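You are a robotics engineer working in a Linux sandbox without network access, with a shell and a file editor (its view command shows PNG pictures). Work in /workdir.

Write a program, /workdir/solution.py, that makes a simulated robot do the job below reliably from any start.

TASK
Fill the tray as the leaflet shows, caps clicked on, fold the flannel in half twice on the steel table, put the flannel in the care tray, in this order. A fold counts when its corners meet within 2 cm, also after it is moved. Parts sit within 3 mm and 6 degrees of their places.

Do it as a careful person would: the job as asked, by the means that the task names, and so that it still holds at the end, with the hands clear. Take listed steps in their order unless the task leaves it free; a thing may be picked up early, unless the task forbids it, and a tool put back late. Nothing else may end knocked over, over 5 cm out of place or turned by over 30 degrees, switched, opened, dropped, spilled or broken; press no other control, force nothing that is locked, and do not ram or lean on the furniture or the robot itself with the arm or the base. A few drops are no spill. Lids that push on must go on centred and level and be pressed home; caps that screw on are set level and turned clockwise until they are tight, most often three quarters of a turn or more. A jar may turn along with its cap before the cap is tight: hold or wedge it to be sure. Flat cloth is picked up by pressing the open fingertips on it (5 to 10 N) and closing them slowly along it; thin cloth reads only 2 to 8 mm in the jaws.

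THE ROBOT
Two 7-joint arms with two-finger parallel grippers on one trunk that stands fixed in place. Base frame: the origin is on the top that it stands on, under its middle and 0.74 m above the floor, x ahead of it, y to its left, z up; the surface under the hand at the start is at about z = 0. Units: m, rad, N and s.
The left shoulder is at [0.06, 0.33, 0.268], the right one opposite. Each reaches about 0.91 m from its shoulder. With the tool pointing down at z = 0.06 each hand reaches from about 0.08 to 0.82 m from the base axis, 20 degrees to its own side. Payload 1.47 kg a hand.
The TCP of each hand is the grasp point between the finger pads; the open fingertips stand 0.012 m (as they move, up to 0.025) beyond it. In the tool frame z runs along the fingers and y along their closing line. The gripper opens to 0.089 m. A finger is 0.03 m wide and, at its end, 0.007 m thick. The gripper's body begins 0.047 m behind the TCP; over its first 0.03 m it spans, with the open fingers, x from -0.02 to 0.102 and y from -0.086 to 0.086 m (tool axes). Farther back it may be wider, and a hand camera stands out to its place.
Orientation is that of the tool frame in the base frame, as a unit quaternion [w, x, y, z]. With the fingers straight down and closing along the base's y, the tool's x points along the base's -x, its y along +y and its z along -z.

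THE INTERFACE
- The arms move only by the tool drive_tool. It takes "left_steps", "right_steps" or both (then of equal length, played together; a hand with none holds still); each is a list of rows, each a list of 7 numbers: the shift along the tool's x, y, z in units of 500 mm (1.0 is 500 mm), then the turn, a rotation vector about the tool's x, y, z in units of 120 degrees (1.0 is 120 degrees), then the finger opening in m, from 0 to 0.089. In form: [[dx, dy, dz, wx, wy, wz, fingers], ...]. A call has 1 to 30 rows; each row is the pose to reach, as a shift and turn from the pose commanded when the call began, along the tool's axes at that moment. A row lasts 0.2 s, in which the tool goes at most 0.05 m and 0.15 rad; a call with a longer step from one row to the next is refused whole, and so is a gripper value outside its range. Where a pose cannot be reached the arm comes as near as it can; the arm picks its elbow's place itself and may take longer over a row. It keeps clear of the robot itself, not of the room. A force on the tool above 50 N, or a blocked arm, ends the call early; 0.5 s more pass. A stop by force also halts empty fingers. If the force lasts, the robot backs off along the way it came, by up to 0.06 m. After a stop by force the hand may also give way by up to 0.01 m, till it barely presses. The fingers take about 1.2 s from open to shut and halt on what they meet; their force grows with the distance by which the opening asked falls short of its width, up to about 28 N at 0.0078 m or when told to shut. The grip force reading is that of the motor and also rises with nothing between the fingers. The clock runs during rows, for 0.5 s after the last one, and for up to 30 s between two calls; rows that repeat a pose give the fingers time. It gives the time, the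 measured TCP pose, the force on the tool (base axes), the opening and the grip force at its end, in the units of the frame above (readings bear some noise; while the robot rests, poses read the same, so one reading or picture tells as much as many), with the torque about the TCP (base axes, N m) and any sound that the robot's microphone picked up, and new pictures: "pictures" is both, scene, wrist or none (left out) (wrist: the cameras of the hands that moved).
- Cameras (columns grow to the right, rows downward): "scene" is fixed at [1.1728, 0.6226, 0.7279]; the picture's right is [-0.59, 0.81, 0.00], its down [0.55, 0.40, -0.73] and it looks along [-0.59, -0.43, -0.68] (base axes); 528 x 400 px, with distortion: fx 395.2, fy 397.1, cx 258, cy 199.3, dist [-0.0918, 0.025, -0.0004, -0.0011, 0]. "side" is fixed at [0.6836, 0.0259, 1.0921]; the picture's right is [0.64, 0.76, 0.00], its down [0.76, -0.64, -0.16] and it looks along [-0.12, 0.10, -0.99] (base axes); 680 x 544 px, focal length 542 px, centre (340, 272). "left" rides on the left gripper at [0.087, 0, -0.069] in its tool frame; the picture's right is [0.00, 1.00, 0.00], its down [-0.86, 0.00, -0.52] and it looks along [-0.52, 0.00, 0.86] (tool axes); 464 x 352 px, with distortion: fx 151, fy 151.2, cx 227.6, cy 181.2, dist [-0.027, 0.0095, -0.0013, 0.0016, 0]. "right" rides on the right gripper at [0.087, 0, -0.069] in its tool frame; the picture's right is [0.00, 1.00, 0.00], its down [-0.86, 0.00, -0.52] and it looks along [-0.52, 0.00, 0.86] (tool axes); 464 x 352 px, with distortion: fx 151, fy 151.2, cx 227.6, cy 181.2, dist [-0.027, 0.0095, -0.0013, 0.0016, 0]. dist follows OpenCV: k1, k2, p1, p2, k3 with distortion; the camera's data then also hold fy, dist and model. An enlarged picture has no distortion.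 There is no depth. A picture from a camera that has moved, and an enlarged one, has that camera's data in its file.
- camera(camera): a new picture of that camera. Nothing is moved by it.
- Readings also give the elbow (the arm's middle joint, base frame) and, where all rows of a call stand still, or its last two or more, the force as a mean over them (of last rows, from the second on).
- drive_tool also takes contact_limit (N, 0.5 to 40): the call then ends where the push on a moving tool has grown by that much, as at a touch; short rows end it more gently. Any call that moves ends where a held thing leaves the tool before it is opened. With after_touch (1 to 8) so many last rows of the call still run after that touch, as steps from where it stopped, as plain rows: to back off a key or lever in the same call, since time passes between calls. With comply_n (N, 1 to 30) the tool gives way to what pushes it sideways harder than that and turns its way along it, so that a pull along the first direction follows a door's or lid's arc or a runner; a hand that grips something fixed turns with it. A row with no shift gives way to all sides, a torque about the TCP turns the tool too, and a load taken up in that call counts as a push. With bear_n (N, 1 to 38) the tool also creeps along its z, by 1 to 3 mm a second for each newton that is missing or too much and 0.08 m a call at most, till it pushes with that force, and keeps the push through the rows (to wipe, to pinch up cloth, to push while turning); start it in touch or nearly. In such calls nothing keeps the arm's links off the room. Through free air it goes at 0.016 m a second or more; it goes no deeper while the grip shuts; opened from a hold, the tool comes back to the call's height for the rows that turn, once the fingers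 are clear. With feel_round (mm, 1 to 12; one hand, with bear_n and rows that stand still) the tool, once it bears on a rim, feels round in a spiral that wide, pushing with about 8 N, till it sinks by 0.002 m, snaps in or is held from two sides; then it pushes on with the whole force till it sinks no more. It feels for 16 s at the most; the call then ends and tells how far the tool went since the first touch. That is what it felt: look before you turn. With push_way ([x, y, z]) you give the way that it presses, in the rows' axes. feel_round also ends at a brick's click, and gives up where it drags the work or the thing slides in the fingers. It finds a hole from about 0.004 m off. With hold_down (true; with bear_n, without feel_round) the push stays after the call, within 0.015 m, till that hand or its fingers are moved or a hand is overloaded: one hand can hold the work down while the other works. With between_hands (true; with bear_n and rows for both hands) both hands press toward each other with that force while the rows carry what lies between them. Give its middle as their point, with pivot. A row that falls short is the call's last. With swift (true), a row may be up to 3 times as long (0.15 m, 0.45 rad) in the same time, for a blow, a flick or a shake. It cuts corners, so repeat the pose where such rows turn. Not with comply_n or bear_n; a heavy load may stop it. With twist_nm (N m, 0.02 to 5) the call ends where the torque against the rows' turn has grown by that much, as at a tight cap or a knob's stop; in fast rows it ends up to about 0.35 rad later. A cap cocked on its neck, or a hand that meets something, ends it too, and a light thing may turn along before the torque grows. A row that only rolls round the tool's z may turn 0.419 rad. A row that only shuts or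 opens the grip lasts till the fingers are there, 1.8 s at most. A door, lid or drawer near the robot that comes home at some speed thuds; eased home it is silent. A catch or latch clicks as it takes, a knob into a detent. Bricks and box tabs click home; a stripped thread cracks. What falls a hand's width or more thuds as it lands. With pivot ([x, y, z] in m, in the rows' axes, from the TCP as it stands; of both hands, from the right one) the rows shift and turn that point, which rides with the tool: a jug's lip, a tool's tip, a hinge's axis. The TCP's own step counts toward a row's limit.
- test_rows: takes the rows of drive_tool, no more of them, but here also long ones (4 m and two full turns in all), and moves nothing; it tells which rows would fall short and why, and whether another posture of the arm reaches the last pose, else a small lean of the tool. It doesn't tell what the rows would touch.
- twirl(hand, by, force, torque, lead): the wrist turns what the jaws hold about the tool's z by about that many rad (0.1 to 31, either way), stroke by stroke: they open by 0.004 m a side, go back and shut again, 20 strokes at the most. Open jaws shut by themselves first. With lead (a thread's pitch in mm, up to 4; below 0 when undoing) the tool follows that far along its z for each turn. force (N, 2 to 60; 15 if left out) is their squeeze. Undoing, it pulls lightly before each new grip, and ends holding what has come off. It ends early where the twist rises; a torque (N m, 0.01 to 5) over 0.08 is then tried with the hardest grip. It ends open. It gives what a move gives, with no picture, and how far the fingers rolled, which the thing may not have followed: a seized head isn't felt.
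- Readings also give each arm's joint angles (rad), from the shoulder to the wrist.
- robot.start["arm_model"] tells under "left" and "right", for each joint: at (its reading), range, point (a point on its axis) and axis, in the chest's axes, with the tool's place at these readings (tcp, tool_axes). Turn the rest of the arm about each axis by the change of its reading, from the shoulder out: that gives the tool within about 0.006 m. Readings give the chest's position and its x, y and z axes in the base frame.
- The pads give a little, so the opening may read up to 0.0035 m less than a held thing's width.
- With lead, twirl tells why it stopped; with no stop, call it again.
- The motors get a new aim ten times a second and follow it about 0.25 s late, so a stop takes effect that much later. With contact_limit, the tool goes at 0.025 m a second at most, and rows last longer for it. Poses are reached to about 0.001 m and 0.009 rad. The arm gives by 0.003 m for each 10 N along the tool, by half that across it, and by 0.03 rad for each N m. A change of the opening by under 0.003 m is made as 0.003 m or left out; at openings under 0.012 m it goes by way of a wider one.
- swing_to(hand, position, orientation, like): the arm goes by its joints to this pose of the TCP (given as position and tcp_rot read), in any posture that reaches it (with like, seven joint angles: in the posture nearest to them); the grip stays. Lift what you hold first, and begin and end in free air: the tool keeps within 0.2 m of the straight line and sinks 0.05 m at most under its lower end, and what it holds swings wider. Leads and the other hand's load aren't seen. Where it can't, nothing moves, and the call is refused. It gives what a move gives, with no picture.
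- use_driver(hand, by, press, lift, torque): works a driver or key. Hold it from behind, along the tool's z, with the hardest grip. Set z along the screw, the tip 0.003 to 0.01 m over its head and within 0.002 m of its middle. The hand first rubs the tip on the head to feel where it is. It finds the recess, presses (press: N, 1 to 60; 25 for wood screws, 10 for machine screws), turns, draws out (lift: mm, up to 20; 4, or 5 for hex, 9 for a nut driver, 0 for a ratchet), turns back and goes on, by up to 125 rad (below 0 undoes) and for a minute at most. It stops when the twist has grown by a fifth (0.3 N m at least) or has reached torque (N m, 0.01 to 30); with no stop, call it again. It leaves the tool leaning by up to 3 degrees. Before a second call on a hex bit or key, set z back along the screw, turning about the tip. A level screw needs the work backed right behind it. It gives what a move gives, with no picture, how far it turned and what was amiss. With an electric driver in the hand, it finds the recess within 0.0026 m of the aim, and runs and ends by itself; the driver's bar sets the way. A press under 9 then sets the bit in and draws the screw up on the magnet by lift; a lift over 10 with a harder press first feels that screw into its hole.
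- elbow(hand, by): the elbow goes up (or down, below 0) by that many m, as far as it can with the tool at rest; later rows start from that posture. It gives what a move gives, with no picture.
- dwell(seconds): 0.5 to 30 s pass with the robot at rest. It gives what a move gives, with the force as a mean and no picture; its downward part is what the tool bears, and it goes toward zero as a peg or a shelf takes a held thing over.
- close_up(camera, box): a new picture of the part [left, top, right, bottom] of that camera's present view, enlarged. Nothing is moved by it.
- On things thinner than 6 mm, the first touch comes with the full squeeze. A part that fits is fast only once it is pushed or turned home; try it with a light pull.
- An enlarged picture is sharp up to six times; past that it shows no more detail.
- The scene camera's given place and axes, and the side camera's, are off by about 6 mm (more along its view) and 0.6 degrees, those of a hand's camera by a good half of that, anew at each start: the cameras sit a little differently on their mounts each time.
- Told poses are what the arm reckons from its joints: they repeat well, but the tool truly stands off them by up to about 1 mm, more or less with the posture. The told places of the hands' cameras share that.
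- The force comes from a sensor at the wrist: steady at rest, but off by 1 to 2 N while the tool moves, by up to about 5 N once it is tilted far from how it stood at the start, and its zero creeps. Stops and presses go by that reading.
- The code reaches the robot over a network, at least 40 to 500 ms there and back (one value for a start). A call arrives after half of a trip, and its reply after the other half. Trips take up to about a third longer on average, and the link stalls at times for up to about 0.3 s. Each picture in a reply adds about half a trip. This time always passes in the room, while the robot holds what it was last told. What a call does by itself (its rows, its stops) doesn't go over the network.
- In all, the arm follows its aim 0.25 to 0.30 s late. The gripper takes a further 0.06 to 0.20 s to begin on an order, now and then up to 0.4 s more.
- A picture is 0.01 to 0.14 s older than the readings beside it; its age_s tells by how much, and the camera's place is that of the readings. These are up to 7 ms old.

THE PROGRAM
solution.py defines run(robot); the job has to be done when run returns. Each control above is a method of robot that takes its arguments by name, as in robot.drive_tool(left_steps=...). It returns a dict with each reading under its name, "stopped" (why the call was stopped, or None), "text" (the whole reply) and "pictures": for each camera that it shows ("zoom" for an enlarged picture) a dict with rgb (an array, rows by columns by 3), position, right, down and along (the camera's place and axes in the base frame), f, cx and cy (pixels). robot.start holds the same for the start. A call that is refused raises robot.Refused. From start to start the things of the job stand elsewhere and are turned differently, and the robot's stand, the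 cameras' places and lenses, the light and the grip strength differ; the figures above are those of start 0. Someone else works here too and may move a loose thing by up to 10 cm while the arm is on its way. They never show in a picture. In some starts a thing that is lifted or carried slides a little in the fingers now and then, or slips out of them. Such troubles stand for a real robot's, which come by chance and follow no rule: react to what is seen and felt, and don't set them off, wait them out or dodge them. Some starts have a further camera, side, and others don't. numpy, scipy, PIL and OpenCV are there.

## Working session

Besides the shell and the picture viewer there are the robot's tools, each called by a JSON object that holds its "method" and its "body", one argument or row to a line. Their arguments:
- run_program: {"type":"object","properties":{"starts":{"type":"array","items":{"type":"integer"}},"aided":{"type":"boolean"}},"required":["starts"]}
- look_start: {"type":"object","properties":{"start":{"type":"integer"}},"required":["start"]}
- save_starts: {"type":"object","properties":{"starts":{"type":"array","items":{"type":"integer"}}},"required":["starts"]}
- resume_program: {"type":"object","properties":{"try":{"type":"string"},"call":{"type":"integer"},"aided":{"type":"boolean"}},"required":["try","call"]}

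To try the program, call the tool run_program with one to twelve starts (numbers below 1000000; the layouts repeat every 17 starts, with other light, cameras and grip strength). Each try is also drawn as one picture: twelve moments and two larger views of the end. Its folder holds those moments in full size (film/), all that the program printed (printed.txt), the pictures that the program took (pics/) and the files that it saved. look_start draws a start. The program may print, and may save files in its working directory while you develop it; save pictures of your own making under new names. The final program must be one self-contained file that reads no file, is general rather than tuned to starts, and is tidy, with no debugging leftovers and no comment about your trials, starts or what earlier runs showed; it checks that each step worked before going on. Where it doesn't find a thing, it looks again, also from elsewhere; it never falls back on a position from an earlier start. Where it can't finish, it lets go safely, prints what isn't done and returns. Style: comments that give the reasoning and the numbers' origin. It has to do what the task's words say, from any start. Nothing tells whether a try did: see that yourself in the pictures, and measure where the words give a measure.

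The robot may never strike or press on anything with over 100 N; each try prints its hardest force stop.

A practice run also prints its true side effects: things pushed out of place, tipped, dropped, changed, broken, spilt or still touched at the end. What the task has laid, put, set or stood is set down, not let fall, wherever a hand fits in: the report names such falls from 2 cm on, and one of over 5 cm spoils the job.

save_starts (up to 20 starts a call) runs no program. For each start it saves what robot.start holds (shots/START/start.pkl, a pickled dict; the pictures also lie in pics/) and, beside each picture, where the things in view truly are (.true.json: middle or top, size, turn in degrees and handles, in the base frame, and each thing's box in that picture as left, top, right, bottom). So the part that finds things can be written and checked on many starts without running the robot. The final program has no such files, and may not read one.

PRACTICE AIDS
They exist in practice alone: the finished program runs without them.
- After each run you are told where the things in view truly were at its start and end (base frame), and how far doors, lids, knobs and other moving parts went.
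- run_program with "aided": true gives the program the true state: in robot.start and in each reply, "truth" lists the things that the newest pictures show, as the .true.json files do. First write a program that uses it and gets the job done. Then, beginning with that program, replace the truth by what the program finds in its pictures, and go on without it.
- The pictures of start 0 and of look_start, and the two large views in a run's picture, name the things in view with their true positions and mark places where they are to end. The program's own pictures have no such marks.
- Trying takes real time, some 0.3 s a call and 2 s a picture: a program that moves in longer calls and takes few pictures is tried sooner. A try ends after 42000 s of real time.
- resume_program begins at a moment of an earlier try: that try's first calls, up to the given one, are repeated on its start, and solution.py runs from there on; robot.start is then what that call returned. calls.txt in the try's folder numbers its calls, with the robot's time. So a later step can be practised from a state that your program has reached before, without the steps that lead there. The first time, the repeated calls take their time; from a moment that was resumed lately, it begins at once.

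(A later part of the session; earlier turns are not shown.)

```bash
cd /workdir/w; cat src/e_scout.py; cat ed.py build.py; cat dev.py; cat x4.py; cat mkkeys.py
```

```text
# ---------------------------------------------------------------- looking about

PARTS = [Part(colour, kind) for kind in ("bottle", "cap") for colour in SOCKET_X]
FALLEN = [-UP, *at_height(way(rad(np.arange(0, 360, 20))), 0)]
SURVEY_Z = 0.357  # over the leaflet's top
# Where the camera goes for a survey (degrees and distance from the shoulder): first, and if that fails.
STATIONS = (((-50, 0.55), (-15, 0.55), (20, 0.55)), ((25, 0.4), (5, 0.7), (-20, 0.38), (-60, 0.38)))
TILES = (0, 0, 0.625, 0.625), (0.375, 0, 1, 0.625)  # the part of a picture that the gripper leaves free


def evidence(match):
    """Outline points that match speak for a pose, and those that don't against it."""
    return np.sum(match - 0.2)


class Scout:
    """Carries the left hand's camera about and keeps the scene up to date."""

    def __init__(self, arms, eyes, scene, pilot):
        self.arms, self.eyes, self.scene, self.pilot = arms, eyes, scene, pilot
        self.shunned = []  # guesses that a close look has refuted
        self.options = []

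    def station(self, xy, z, pitch=rad(18), opening=KEEP):
        """A pose at a height with the camera over a place, or as near as the arm gets."""
        yaw, shoulder = azimuth("left", xy), SHOULDER["left"][:2]
        for distance in np.arange(max(np.linalg.norm(xy - shoulder), 0.35), 0.33, -0.02):
            axes = tool_axes(yaw, pitch)
            position = at_height(shoulder + distance * way(yaw) - (axes @ CAMERA_AT)[:2], z)
            if reachable("left", position, axes):
                break
        return np.array([*position, yaw, pitch, 0, opening])

    def survey(self, stations):
        views = []
        for turn, distance in stations:
            self.pilot.travel("left", self.station(SHOULDER["left"][:2] + distance * way(rad(turn)), SURVEY_Z, opening=WIDE))
            whole = self.eyes.whole()
            views += [whole, *(self.eyes.enlarged(np.tile(whole.size, 2) * tile) for tile in TILES)]
        return views

    def take_stock(self):
        """Find everything for the first time."""
        scene, views = self.scene, []
        for stations in STATIONS:
            views += self.survey(stations)
            scene.find_table(views[::3])
            if scene.find_leaflet(views[::3]) and scene.find_tray(views):
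                break
        else:
            raise Trouble("the leaflet or the tray is not to be seen")
        self.calibrate()
        for view in views:
            view.set_mount(self.eyes.mount)
        self.sort_out(views)

    def calibrate(self):
        """Find how the camera sits on its mount: seen from all sides, the rings must stay where they are."""
        tray, seen = self.scene.tray, []
        middle = tray.socket("white")
        for z, turn in ((0.24, -90), (0.24, 30), (0.24, 150), (0.145, 90), (0.145, -30), (0.145, -150)):
            self.pilot.travel("left", [*middle[:2], z, azimuth("left", middle) + rad(turn), 0, 0, WIDE])
            view = self.eyes.close([tray.socket(colour) for colour in SOCKET_X], 0.03)
            _, rough = tray.fitted([sight(view, tray.outline())], 0.015, 0.15)
            for colour in SOCKET_X:
                shift, _, match = fit([sight(view, rough.ring(colour))], 0.003)
                if match.sum() > 0.35 * len(rough.ring(colour)[0]):
                    seen.append((view, colour, view.project(rough.socket(colour) + shift)))
        if len(seen) < 15:
            raise Trouble("the tray's rings are not to be seen")

        def misses(guess):
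            # The mount is off by about 3.5 mm and 0.35 degrees; a ring is found within 0.3 mm.
            rows = [guess[:3] / 0.0035, guess[3:6] / 0.006]
            for view, colour, where in seen:
                view.set_mount(guess[:6])
                rows.append((view.project(Tray(guess[6:8], guess[8]).socket(colour)) - where) * view.pixel(middle) / 0.0003)
            return np.concatenate(rows)

        found = least_squares(misses, np.r_[np.zeros(6), tray.xy, tray.yaw], loss="soft_l1", x_scale=0.001).x
        self.eyes.mount, self.scene.tray = found[:6], Tray(found[6:8], found[8])

    def sort_out(self, views):
        """Find the flannel and the loose parts; what doesn't clearly stand may have fallen over."""
        scene = self.scene
        scene.find_cloth(views)
        scene.loose, self.shunned = {}, []
        wanted = [part for part in PARTS if str(part) not in map(str, scene.placed)]
        self.options = [option for part in wanted for option in scene.guesses(part, views, [UP])]
        scene.assign(self.options, 0.3, [])
        self.options += [option for part in wanted if str(part) not in scene.loose
                         for option in scene.guesses(part, views, [UP, *FALLEN])]
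        scene.assign(self.options, 0.12, [])

    def find_tray(self):
        for stations in STATIONS:
            views = self.survey(stations)
            if self.scene.find_tray(views):
                return views
        raise Trouble("the tray is not to be seen")

    def follow_tray(self, view, screens=()):
        """Keep up with the tray, which creeps when it is pressed; tells whether it is still about there."""
        scene = self.scene
        screens = [*scene.others(), *screens]
        for reach in (0.007, 0.015):
            sights = [scene.seat(part).sight(view, [scene.tray, *screens]) for part in scene.placed]
            match, tray = scene.tray.fitted([sight(view, scene.tray.outline(), screens), *sights], reach, 0.2)
            # In its place it matches by 0.23 or more, elsewhere by about 0.1.
            if match > 0.2:
                scene.tray = tray
                return True
            view = self.eyes.close(at_height(scene.tray.xy, DECK_Z), 0.18)
        return False

    def recognise(self, guesses, views, reach, shifts=FLAT, turns=()):
        """A part as these close views show it near one of the guesses, or None."""
        screens = [self.scene.tray, self.scene.heap, *self.scene.others(*guesses)]
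        options = []
        for guess in guesses:
            _, guess = guess.fitted(views, reach, screens, shifts, turns)
            match, guess = guess.fitted(views, 0.002, screens, shifts, turns)
            options.append((evidence(match), match.sum() / (len(match) + 5), guess))
        _, match, guess = best(options)
        return guess if match > 0.24 and guess.tint(views, screens) > 0.3 else None

    def inspect(self, part):
        """Look at a guess from three sides, and find how the part stands or lies there."""
        views = []
        for turn in (-120, 0, 120):
            xy = part.middle[:2] + 0.09 * way(azimuth("left", part.middle) + rad(turn))
            pose = self.station(xy, TRAVEL_Z + 0.01, opening=WIDE)
            if self.scene.room(pose[:3] + hand_points(WIDE) @ tool_axes(*pose[3:6]).T, [], False) > 0:
                self.pilot.travel("left", pose)
                views.append(self.eyes.close(part.middle, 0.07))
        if not views:
            return None
        fits = [replace(part, axis=axis, base=part.middle - part.height / 2 * axis).fitted(
            views, 0.024, [self.scene.tray, self.scene.heap], np.eye(3), finest=0.0015) for axis in (UP, *FALLEN)]
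        guess = best((evidence(match), guess) for match, guess in fits)[1]
        tilts = np.linalg.svd(guess.axis[None])[2][1:]
        found = self.recognise([guess, guess.flipped()], views, 0.006, np.eye(3), tilts)
        return found if found and found.middle[2] > min(found.radius, found.height / 2) - 0.005 else None

    def search(self, part):
        """Make sure of a part whose place is in doubt, trying one guess after the other."""
        scene = self.scene
        for stations in (None, *STATIONS[::-1]):
            if stations:
                self.sort_out(self.survey(stations))
            for _ in range(3):
                if str(part) not in scene.loose:
                    break
                found = self.inspect(scene.loose[str(part)])
                if found:
                    scene.loose[str(part)] = found
                    return
                self.shunned.append(scene.loose.pop(str(part)))
                scene.assign(self.options, 0.12, self.shunned)
        raise Trouble("it is not to be seen")
def sub(f,a,b,n=1):
    import glob; f=glob.glob('/workdir/w/src/'+f+'*')[0]
    s=open(f).read(); assert s.count(a)==n,(f,a,s.count(a)); open(f,'w').write(s.replace(a,b))
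import sys,glob
src=''.join(open(f).read() for f in sorted(glob.glob('/workdir/w/src/*.py')))
for d in sys.argv[1:]: src+='\n\n'+open(f'/workdir/w/{d}.py').read()
open('/workdir/solution.py','w').write(src); compile(src,'s','exec'); print(len(src.splitlines()),'lines')
import pickle,traceback,builtins
np.set_printoptions(precision=3,suppress=True,linewidth=250)
LOG=open('log.txt','w'); DATA=[]; TRUTH={}; ST={'n':0,'tag':[],'arms':None,'shots':0}
def log(*a): LOG.write(f"[{ST['n']} {ST['arms'].now['t'] if ST['arms'] else 0:.0f}] "+' '.join(str(x) for x in a)+'\n'); LOG.flush()
def print(*a): log('PRINT',*a); builtins.print(*[str(x)[:150] for x in a])
NAME={('orange','bottle'):'antiseptic spray bottle',('blue','bottle'):'mouth drops bottle',('white','bottle'):'wound gel jar',('yellow','bottle'):'wound powder shaker',('red','bottle'):'swab tube'}
def tname(p): return NAME.get((p.colour,p.kind),str(p))
mm=lambda x:np.round(np.array(x)*1e3).astype(int).tolist()
_call=Arms.call
def call(self,control,**kw):
    ST['arms']=self; ST['n']+=1
    if self.now['t']>CAP: raise RuntimeError('time cap')
    try: r=_call(self,control,**kw)
    except Refusal as e: log('REFUSED',control,str(e)[:150]); raise
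    for t in r.get('truth') or []:
        o=TRUTH.get(t['name'])
        if o and 'centre' in t and t['name'] not in('flannel',ST.get('cur')) and np.linalg.norm(np.array(t['centre'])-o['centre'])>.004: log('   MOVED',t['name'],o['centre'],t['centre'])
        TRUTH[t['name']]=t
    st=r.get('stopped')
    if (st and 'as much as was asked' not in st) or r.get('heard') or control=='swing_to' or 'feel_round' in kw: log('   ',ST['tag'][-1:],control,'feel'*('feel_round' in kw),st and st[:150],r.get('heard',''))
    if 'short' in r.get('text',''): log('   SHORT',ST['tag'][-1:],[l[:200] for l in r['text'].splitlines() if 'short' in l][:1])
    return r
Arms.call=call
_view=Eyes.view
def view(self,picture):
    v=_view(self,picture)
    if picture['rgb'] is not self.arms.robot.start['pictures']['left']['rgb']:
        DATA.append(dict(n=ST['n'],tag='/'.join(ST['tag']),cur=ST.get('cur'),pic=dict(picture,rgb=cv2.imencode('.png',picture['rgb'])[1]),tool=v.tool,mount=self.mount,truth=dict(TRUTH)))
    return v
Eyes.view=view
def wrap(cls,name,after=None,before=None):
    f=getattr(cls,name)
    def g(s,*a,**k):
        ST['tag'].append(name)
        try:
            before and before(s,*a); o=f(s,*a,**k); after and after(s,o,*a); return o
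        finally: ST['tag'].pop()
    setattr(cls,name,g)
def err(p):
    t=TRUTH.get(tname(p)); return mm(p.middle-t['centre']) if t else '?'
def cloth(scene):
    t=TRUTH.get('flannel')
    return (mm(scene.table.to_own(t['own_corners'])),t['lies_open'],t['top_z']) if t else ''
def shot(s,tag,C,r=.2):
    if not SHOTS: return
    c=s.arms.robot.start['pictures']['scene']; d=np.array(C)-c['position']; z=d@c['along']; x=np.array([d@c['right'],d@c['down']])/z*c['f']+[c['cx'],c['cy']]; h=min(r/z*c['f'],199)*np.array([1.32,1]); x=np.clip(x,h,np.array([528,400])-h)
    p=s.arms.call('close_up',camera='scene',box=np.r_[x-h,x+h].astype(int).tolist())['pictures']['zoom']; cv2.imwrite(f"v_{ST['shots']:02d}_{tag}.png",p['rgb'][...,::-1]); ST['shots']+=1; log(' shot',tag,*cloth(s.scene))
SHOTS=True; CAP=900
def dump(s):
    sc=s.scene; fr=lambda f:(f.xy,f.yaw)
    pickle.dump(dict(table=fr(sc.table),tray=fr(sc.tray),leaflet=fr(sc.leaflet),mount=s.eyes.mount,xy=getattr(s,'xy',None),tried=getattr(s,'tried',[]),opening=s.arms.opening,placed=[str(p) for p in sc.placed],
        start={k:(v if k!='pictures' else {c:dict(p,rgb=np.zeros((1,1,3))+0*np.zeros(1) if 0 else p['rgb'].shape) for c,p in v.items()}) for k,v in s.arms.robot.start.items() if k not in('truth','text')},now={k:v for k,v in s.arms.now.items() if k not in('truth','text','pictures','arm_model')}),open(f"state_{ST['n']}.pkl",'wb'))
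for n in('survey','calibrate','find_tray','search'): wrap(Scout,n)
for n in('pick','insert','set_down','nudge'): wrap(Filler,n,before=lambda s,*a,n=n:n in('set_down','nudge') and log(' ',n))
wrap(Scout,'sort_out',lambda s,o,*a:log('sort_out',{k:err(p) for k,p in s.scene.loose.items() if not p.upright or err(p)=='?' or np.abs(err(p)).max()>4},'missing',[str(p) for p in PARTS if str(p) not in s.scene.loose and str(p) not in map(str,s.scene.placed)]))
wrap(Scout,'inspect',lambda s,o,p:log('  inspect',p,err(p),'->',o and (o.axis,err(o))))
wrap(Scout,'take_stock',lambda s,o:log('stock table',s.scene.table,'tray',mm(s.scene.tray.xy-TRUTH['care tray']['centre'][:2]) if TRUTH else '','mount',s.eyes.mount*1e3))
wrap(Filler,'bring',lambda s,o,p,*a:log('placed',p,err(s.scene.seat(p))),lambda s,p,*a:ST.update(cur=tname(p)))
wrap(Filler,'confirm',lambda s,o,p,*a:err(o)!='?' and np.abs(err(o)).max()>2 and log('  confirm',p,err(o)))
wrap(Filler,'check_hold',lambda s,o,*a:log('  hold',err(s.carried()),'tilt',np.degrees(np.arccos(s.carried().axis[2])).round(1)))
wrap(Filler,'is_home',lambda s,o,p,*a:o or log('  not home',p))
wrap(Filler,'press',lambda s,o,p:log('  press',o))
wrap(Folder,'look',lambda s,o,f:(log('look',f,o.whole,'sides',mm(o.sides(s.scene.table.yaw)),'at',mm(s.scene.table.to_own(o.corners(s.scene.table.yaw))),'blunt',mm(cdist(o.corners(s.scene.table.yaw),o.points).min(1)),'area %.2f'%(o.area/.09),'mis',f==2 and mm(o.mismatch(s.yaw if s.scene.ground(o.middle) else s.scene.table.yaw,STACK_Z+s.scene.ground(o.middle))),*([gaps(s)] if gaps(s) else ['truth',*cloth(s.scene)])),dump(s)),lambda s,f:dump(s))
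wrap(Folder,'choose_tips',lambda s,o,sh:log(' tips',{h:(mm(s.scene.table.to_own(xy)),round(np.degrees(a-s.scene.table.yaw))) for h,(xy,a) in o.items()}))
wrap(Folder,'from_above',lambda s,o,xy,a:log(' above',mm(s.scene.table.to_own(o[0])),round(np.degrees(o[1]-s.scene.table.yaw))))
wrap(Folder,'take',lambda s,o,p,*a:log(' take',ST['tag'][-2:-1],{h:(s.arms.width(h),mm(s.scene.table.to_own(s.arms.position(h))),s.arms.now[h+'_force'][2]) for h in p}))
def gaps(s):
    "corner offsets from the bottom corner, in the frame (outward, aside) of the stack or the table"
    t=TRUTH.get('flannel')
    if not t: return ''
    k=s.scene.table.to_own(t['own_corners'])
    if cdist(k[:,:2],k[:,:2]).max()<.08:
        o=unit(k[:,:2].mean(0)-s.scene.table.to_own(t['centre'])[:2]); o=way(nearest_turn(heading(o)-np.pi/4,0)); o=way(nearest_turn(s.scene.tray.yaw-s.scene.table.yaw if s.scene.ground(t['centre'][:2]) else 0,heading(o),np.pi/2))
        k=k[ST['order']][[2,1,0,3]] if 'order' in ST else k[np.argsort(k[:,2])]; d=k[1:]-k[0]
        return f"STACK {mm(np.c_[d[:,:2]@o,d[:,:2]@across(o),d[:,2]])} max {mm(cdist(k[:,:2],k[:,:2]).max())} base {mm(k[0])}"
    if 'order' in ST and t['lies_open']<.6: k=k[ST['order']]; return f"STRIP {mm(np.array([k[0]-k[3],k[1]-k[2]])*[-1,-1,1])} base {mm(k[2])}"
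    return ''
def order(s):
    if 'flannel' in TRUTH: c=s.scene.table.to_own(TRUTH['flannel']['own_corners'])[:,:2]; ST['order']=np.roll(np.argmax((c-c.mean(0))@SQUARE.T,0),2)
wrap(Folder,'lay',lambda s,o,ps,z:(shot(s,'laid',[*np.mean([p.spot for p in ps.values()],0),0],.2 if len(ps)>1 else .15),log(' RES',ST['tag'][-2:-1],gaps(s))),
     lambda s,ps,z:(log(' lay',{h:(s.arms.width(h),mm(s.scene.table.to_own(s.arms.position(h)))) for h in ps}),len(ps)==1 and shot(s,'over',s.arms.position('left')*[1,1,0],.15)))
wrap(Folder,'put_back',before=lambda s:(log(' put_back',list(s.taken),[s.arms.width(h) for h in HANDS]),shot(s,'setback',[*s.site().xy,.1],.3)))
wrap(Folder,'corner',lambda s,o,e,*a:log(' corner',mm(s.scene.table.to_own(e)),'->',mm(s.scene.table.to_own(o))))
wrap(Folder,'draw_out',lambda s,o,p,*a:shot(s,'drawn',[*s.site().xy,0],.28))
wrap(Folder,'first_fold',before=lambda s,*a:order(s))
for n in('spread','peel','first_fold','second_fold','stow'): wrap(Folder,n,before=lambda s,*a,n=n:log(n))
_run=run
def run(robot):
    for t in robot.start.get('truth') or []: TRUTH[t['name']]=t
    try: globals().get('setup',lambda r:0)(robot); _run(robot)
    except Exception: print('CRASH',traceback.format_exc()[-140:]); log(traceback.format_exc())
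    finally: log('END'); pickle.dump(DATA,open('data.pkl','wb'))
CAP=560
def xkey(robot): f=robot.start['pictures']['scene']['f']+1e3*robot.start['left_position'][0]; return list(XK).index(min(XK,key=lambda s:abs(XK[s]-f)))
def setup(robot):
    i=xkey(robot); P.update(askew=dict(zip(HANDS,[(.010,.009),(.014,.003),(.016,-.002)][i%3])),peel=[(.03,4),(.02,4),(.03,2),(.04,6)][i%4]); log('VAR',i,P)
    Filler.fill=lambda s:None
    _st=Folder.is_stowed; n=[0]
    def st(s,sh): n[0]+=1; o=_st(s,sh); log('stowed',o); return o and n[0]>1
    Folder.is_stowed=st
import pickle,sys
D={int(s):pickle.load(open(f'/workdir/shots/{s}/start.pkl','rb')) for s in sys.argv[1:]}
open('/workdir/w/xk.py','w').write('XK='+str({s:float(d['pictures']['scene']['f']+1e3*d['left_position'][0]) for s,d in D.items()})+'\n')
```

```bash
cd /workdir/w; cat x3.py; cat fk.sh; wc -l fake.py dry.py dryx.py; cat dryx.py; cat tr.py f2.py sq.sh
```

```text
CAP=430
def xkey(robot): f=robot.start['pictures']['scene']['f']+1e3*robot.start['left_position'][0]; return list(XK).index(min(XK,key=lambda s:abs(XK[s]-f)))
LAY=[(.03,0),(.014,.008),(.015,-.012)]
def geometry(f):
    c=f.look(2).corners(f.scene.table.yaw); return c,unit(c[0]+c[3]-c[1]-c[2])
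def xmove(f):
    c,out=geometry(f); aside=across(out); log('MOVE',P['along'],P['lay3']); z=P['lay3'][0]
    p,path,_=f.plan_stow(c[0],out); f.hover({'left':p},{'left':path[:3]}); p,path,_=f.plan_stow(f.corner(c[0],out,aside),out)
    drawn=-way(f.scene.table.yaw); end=f.site().to_base([-.06,-.07])+.022*drawn+(.075-P['along'])*across(drawn)
    l=Pinch(end,nearest_turn(heading(across(drawn)),p.yaw),.064,-drawn,P['lay3'][1],LOOSE)
    path=path[:2]+[level(end-b*drawn,h-FLOOR_Z,l.yaw) for b,h in ((.12,.18),*DRAPE[1:])]+[l.holding(z)]
    f.take({'left':p},{'left':path},10,.006); f.arms.move({'left':path[1:]},.025); f.lay({'left':l},z); f.xy=f.site().to_base([-.06,-.07])
def xroll(f,z,back):
    c,out=geometry(f); k=np.array(TRUTH['flannel']['own_corners'])[ST['order']][:,:2]; d=(k[1]+k[2]-k[0]-k[3])@out/2; d=np.copysign(np.clip(abs(d),.006,.014),d)
    xy=(c[1]+c[2])/2+back*out-d/2*out; yaw=nearest_turn(heading(across(out)),azimuth('left',xy)); log('ROLL',z,back,mm(d))
    f.pilot.travel('left',level(xy,.09,yaw),HOVER_Z); f.arms.fingers(['left'],0); f.arms.move({'left':[level(xy,z+.025,yaw)]},.01); f.arms.move({'left':[level(xy+d*out,z+.025,yaw)]*3},.004)
    shot(f,'roll',[*xy,0],.13); log('  force',f.arms.now['left_force']); f.rise(['left']); shot(f,'rolled',[*xy,0],.13); log(' RES roll',gaps(f))
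def _run(robot):
    i=xkey(robot); arms,scene=Arms(robot),Scene(); eyes,pilot=Eyes(arms),Pilot(arms,scene); scout=Scout(arms,eyes,scene,pilot); ST['arms']=arms; f=Folder(arms,eyes,scene,pilot,scout)
    P.update(thick2=[0,.005][i%2],lay2=[(.029,0),(.016,-.012)][i//2%2],along=[.045,.07][(i+i//4)%2]); log('VAR',i,P)
    arms.move({"left": [[KEEP, KEEP, SURVEY_Z + 0.02, KEEP, KEEP, KEEP, WIDE]],"right": [[KEEP, KEEP, ASIDE["right"][2], KEEP, KEEP, KEEP, KEEP]]})
    arms.move({"right": [ASIDE["right"]]}); scout.take_stock(); f.xy=(scene.cloth.mins+scene.cloth.maxes)/2
    try:
        for _ in range(5):
            try:
                sh=f.look(0); log('ready',f.is_ready(sh,0))
                if f.is_ready(sh,0): break
                f.spread(sh)
            except Trouble as t: print('setback',t); f.put_back()
        else: return
        assert f.first_fold(sh); sh=f.look(1); log('ready',f.is_ready(sh,1)); assert f.second_fold(sh)
        xroll(f,[.026,.03,.022][i%3],[.025,.035][i//6])
        for j in range(3):
            P['lay3']=LAY[(i+j)%3]
            if arms.now['t']<330: xmove(f)
        P['lay3']=LAY[(i+i//3)%3]; log('STOW',P); assert f.stow(f.look(2)); log('stowed',f.is_stowed(f.look(2)))
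    except Trouble as t: print('trouble',t); f.put_back()
# usage: fk.sh PDROP layout...
p=$1; shift; printf "%s\n" "$@" | xargs -P2 -I{} sh -c "OMP_NUM_THREADS=1 timeout 500 python3 /workdir/w/fake.py {} {} $p > /tmp/fk_{}.txt 2>&1"; for k in "$@"; do uniq /tmp/fk_$k.txt | tail -${N:-12} | cut -c1-170; done
  170 fake.py
    5 dry.py
    7 dryx.py
  182 total
import sys,os,json,pickle; sys.path.insert(0,'/workdir/w'); os.makedirs('/tmp/dry',exist_ok=True); os.chdir('/tmp/dry')
import dat,numpy as np
g={'__name__':'__main__'}; exec(compile(open('/workdir/solution.py').read(),'sol','exec'),g); dat.lib=lambda *a:g
import fake
from cam import truth
k=int(sys.argv[1]); r=fake.Fake(k,0,0); r.start['truth']=list(truth(k).values()); g['SHOTS']=False; fake.CLOTH.append(1); fake.cloth(r,0)
g['run'](r); print(r.now['t'])
import re,glob,sys,numpy as np
for run in sys.argv[1:]:
  for f in sorted(glob.glob(f'/workdir/runs/{run}*/log.txt')):
    prev=None; var=''
    for l in open(f).read().splitlines():
        if ' MOVE ' in l or ' STOW ' in l: var=l.split('] ',1)[1][-28:]
        if ' take ' in l: tk=re.search(r"\((0\.\d+), (\[.*?\]), (.*?)\)",l).groups()
        if ' lay ' in l: w=re.search(r"\((0\.\d+)",l); w=w and w.group(1)
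        if ' RES ' in l and 'STACK' in l:
            s=np.array(eval(re.search(r'STACK (\[\[.*\]\])',l).group(1))); b=np.array(eval(l.split('base')[1]))
            if ('stow' in l or 'RES []' in l) and prev is not None and ('0.014' in var or not var) and np.abs(prev).max()<30:
                print(run,f.split('start')[1][:3],'before',prev[:,0],'d_out',(s-prev)[:,0],'d_side',(s-prev)[:,1],'w',tk[0],w,'tcp-c2',np.array(eval(tk[1]))[:2]-pb[:2],'z',s[:,2])
            prev,pb=s,b
import re,glob,sys,numpy as np
for f in sorted(glob.glob(f'/workdir/runs/{sys.argv[1]}*/log.txt')):
    L=open(f).read().splitlines(); 
    for i,l in enumerate(L):
        if l.endswith('] second_fold'):
            out=[]; c=[]
            for m in L[i+1:i+16]:
                if ' corner ' in m: c.append(re.sub(r'.*-> ','',m).replace(' ','') if len(c)!=1 else re.sub(r'.* corner ','',m).replace(' ',''))
                if ' lay ' in m: t=eval(re.search(r"\((.*)\)",m).group(1))
                if ' RES ' in m:
                    s=np.array(eval(re.search(r'STACK (\[\[.*\]\])',m).group(1))); b=np.array(eval(m.split('base')[1]))
                    print(f.split('start')[1][:4],*c[1:],'w',t[0],'tcp',t[1][:2],'c2',b[:2],'c3-c2',s[2,:2],'tcp-c3',(t[1]-b)[:2]+s[2,:2]); break
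# usage: sq.sh RUN START...   one line per try
r=$1; shift
for s in "$@"; do echo "== $s $(grep VAR /workdir/runs/${r}_start$s/log.txt | sed 's/.*VAR//; s/.short.*//' | tr -d "' ")"
sed -n '/ look /,$p' /workdir/runs/${r}_start$s/log.txt | grep " RES\| look \|stowed\|\] peel\|\] spread\|PRINT Set" | sed 's/np.float64//g; s/, /,/g' | sed -E "s/^\[[0-9]+ [0-9]+\] *//; s/look 0 .*area ([0-9.]+).*/a\1/; s/look 1 \w+ sides (\[[^]]*\]).*/l1\1/; s/look 2 \w+ sides (\[[^]]*\]).* mis ([0-9]+).*/l2\1 m\2/; s/ base \[([-0-9]+),.*/ u\1/; s/RES \[.([a-z_]+).\] *(STRIP|STACK)?/\1/; s/first_fold/F1/; s/second_fold/F2/; s/PRINT Setback with the flannel: /!/; s/stopped in row ([0-9]+) \((.).*left the tool.*/slip\2\1/; s/the fingers did not get it/miss/; s/the arm does not get there/reach/" | uniq | head -${N:-30} | tr '\n' '|'; echo; done
```

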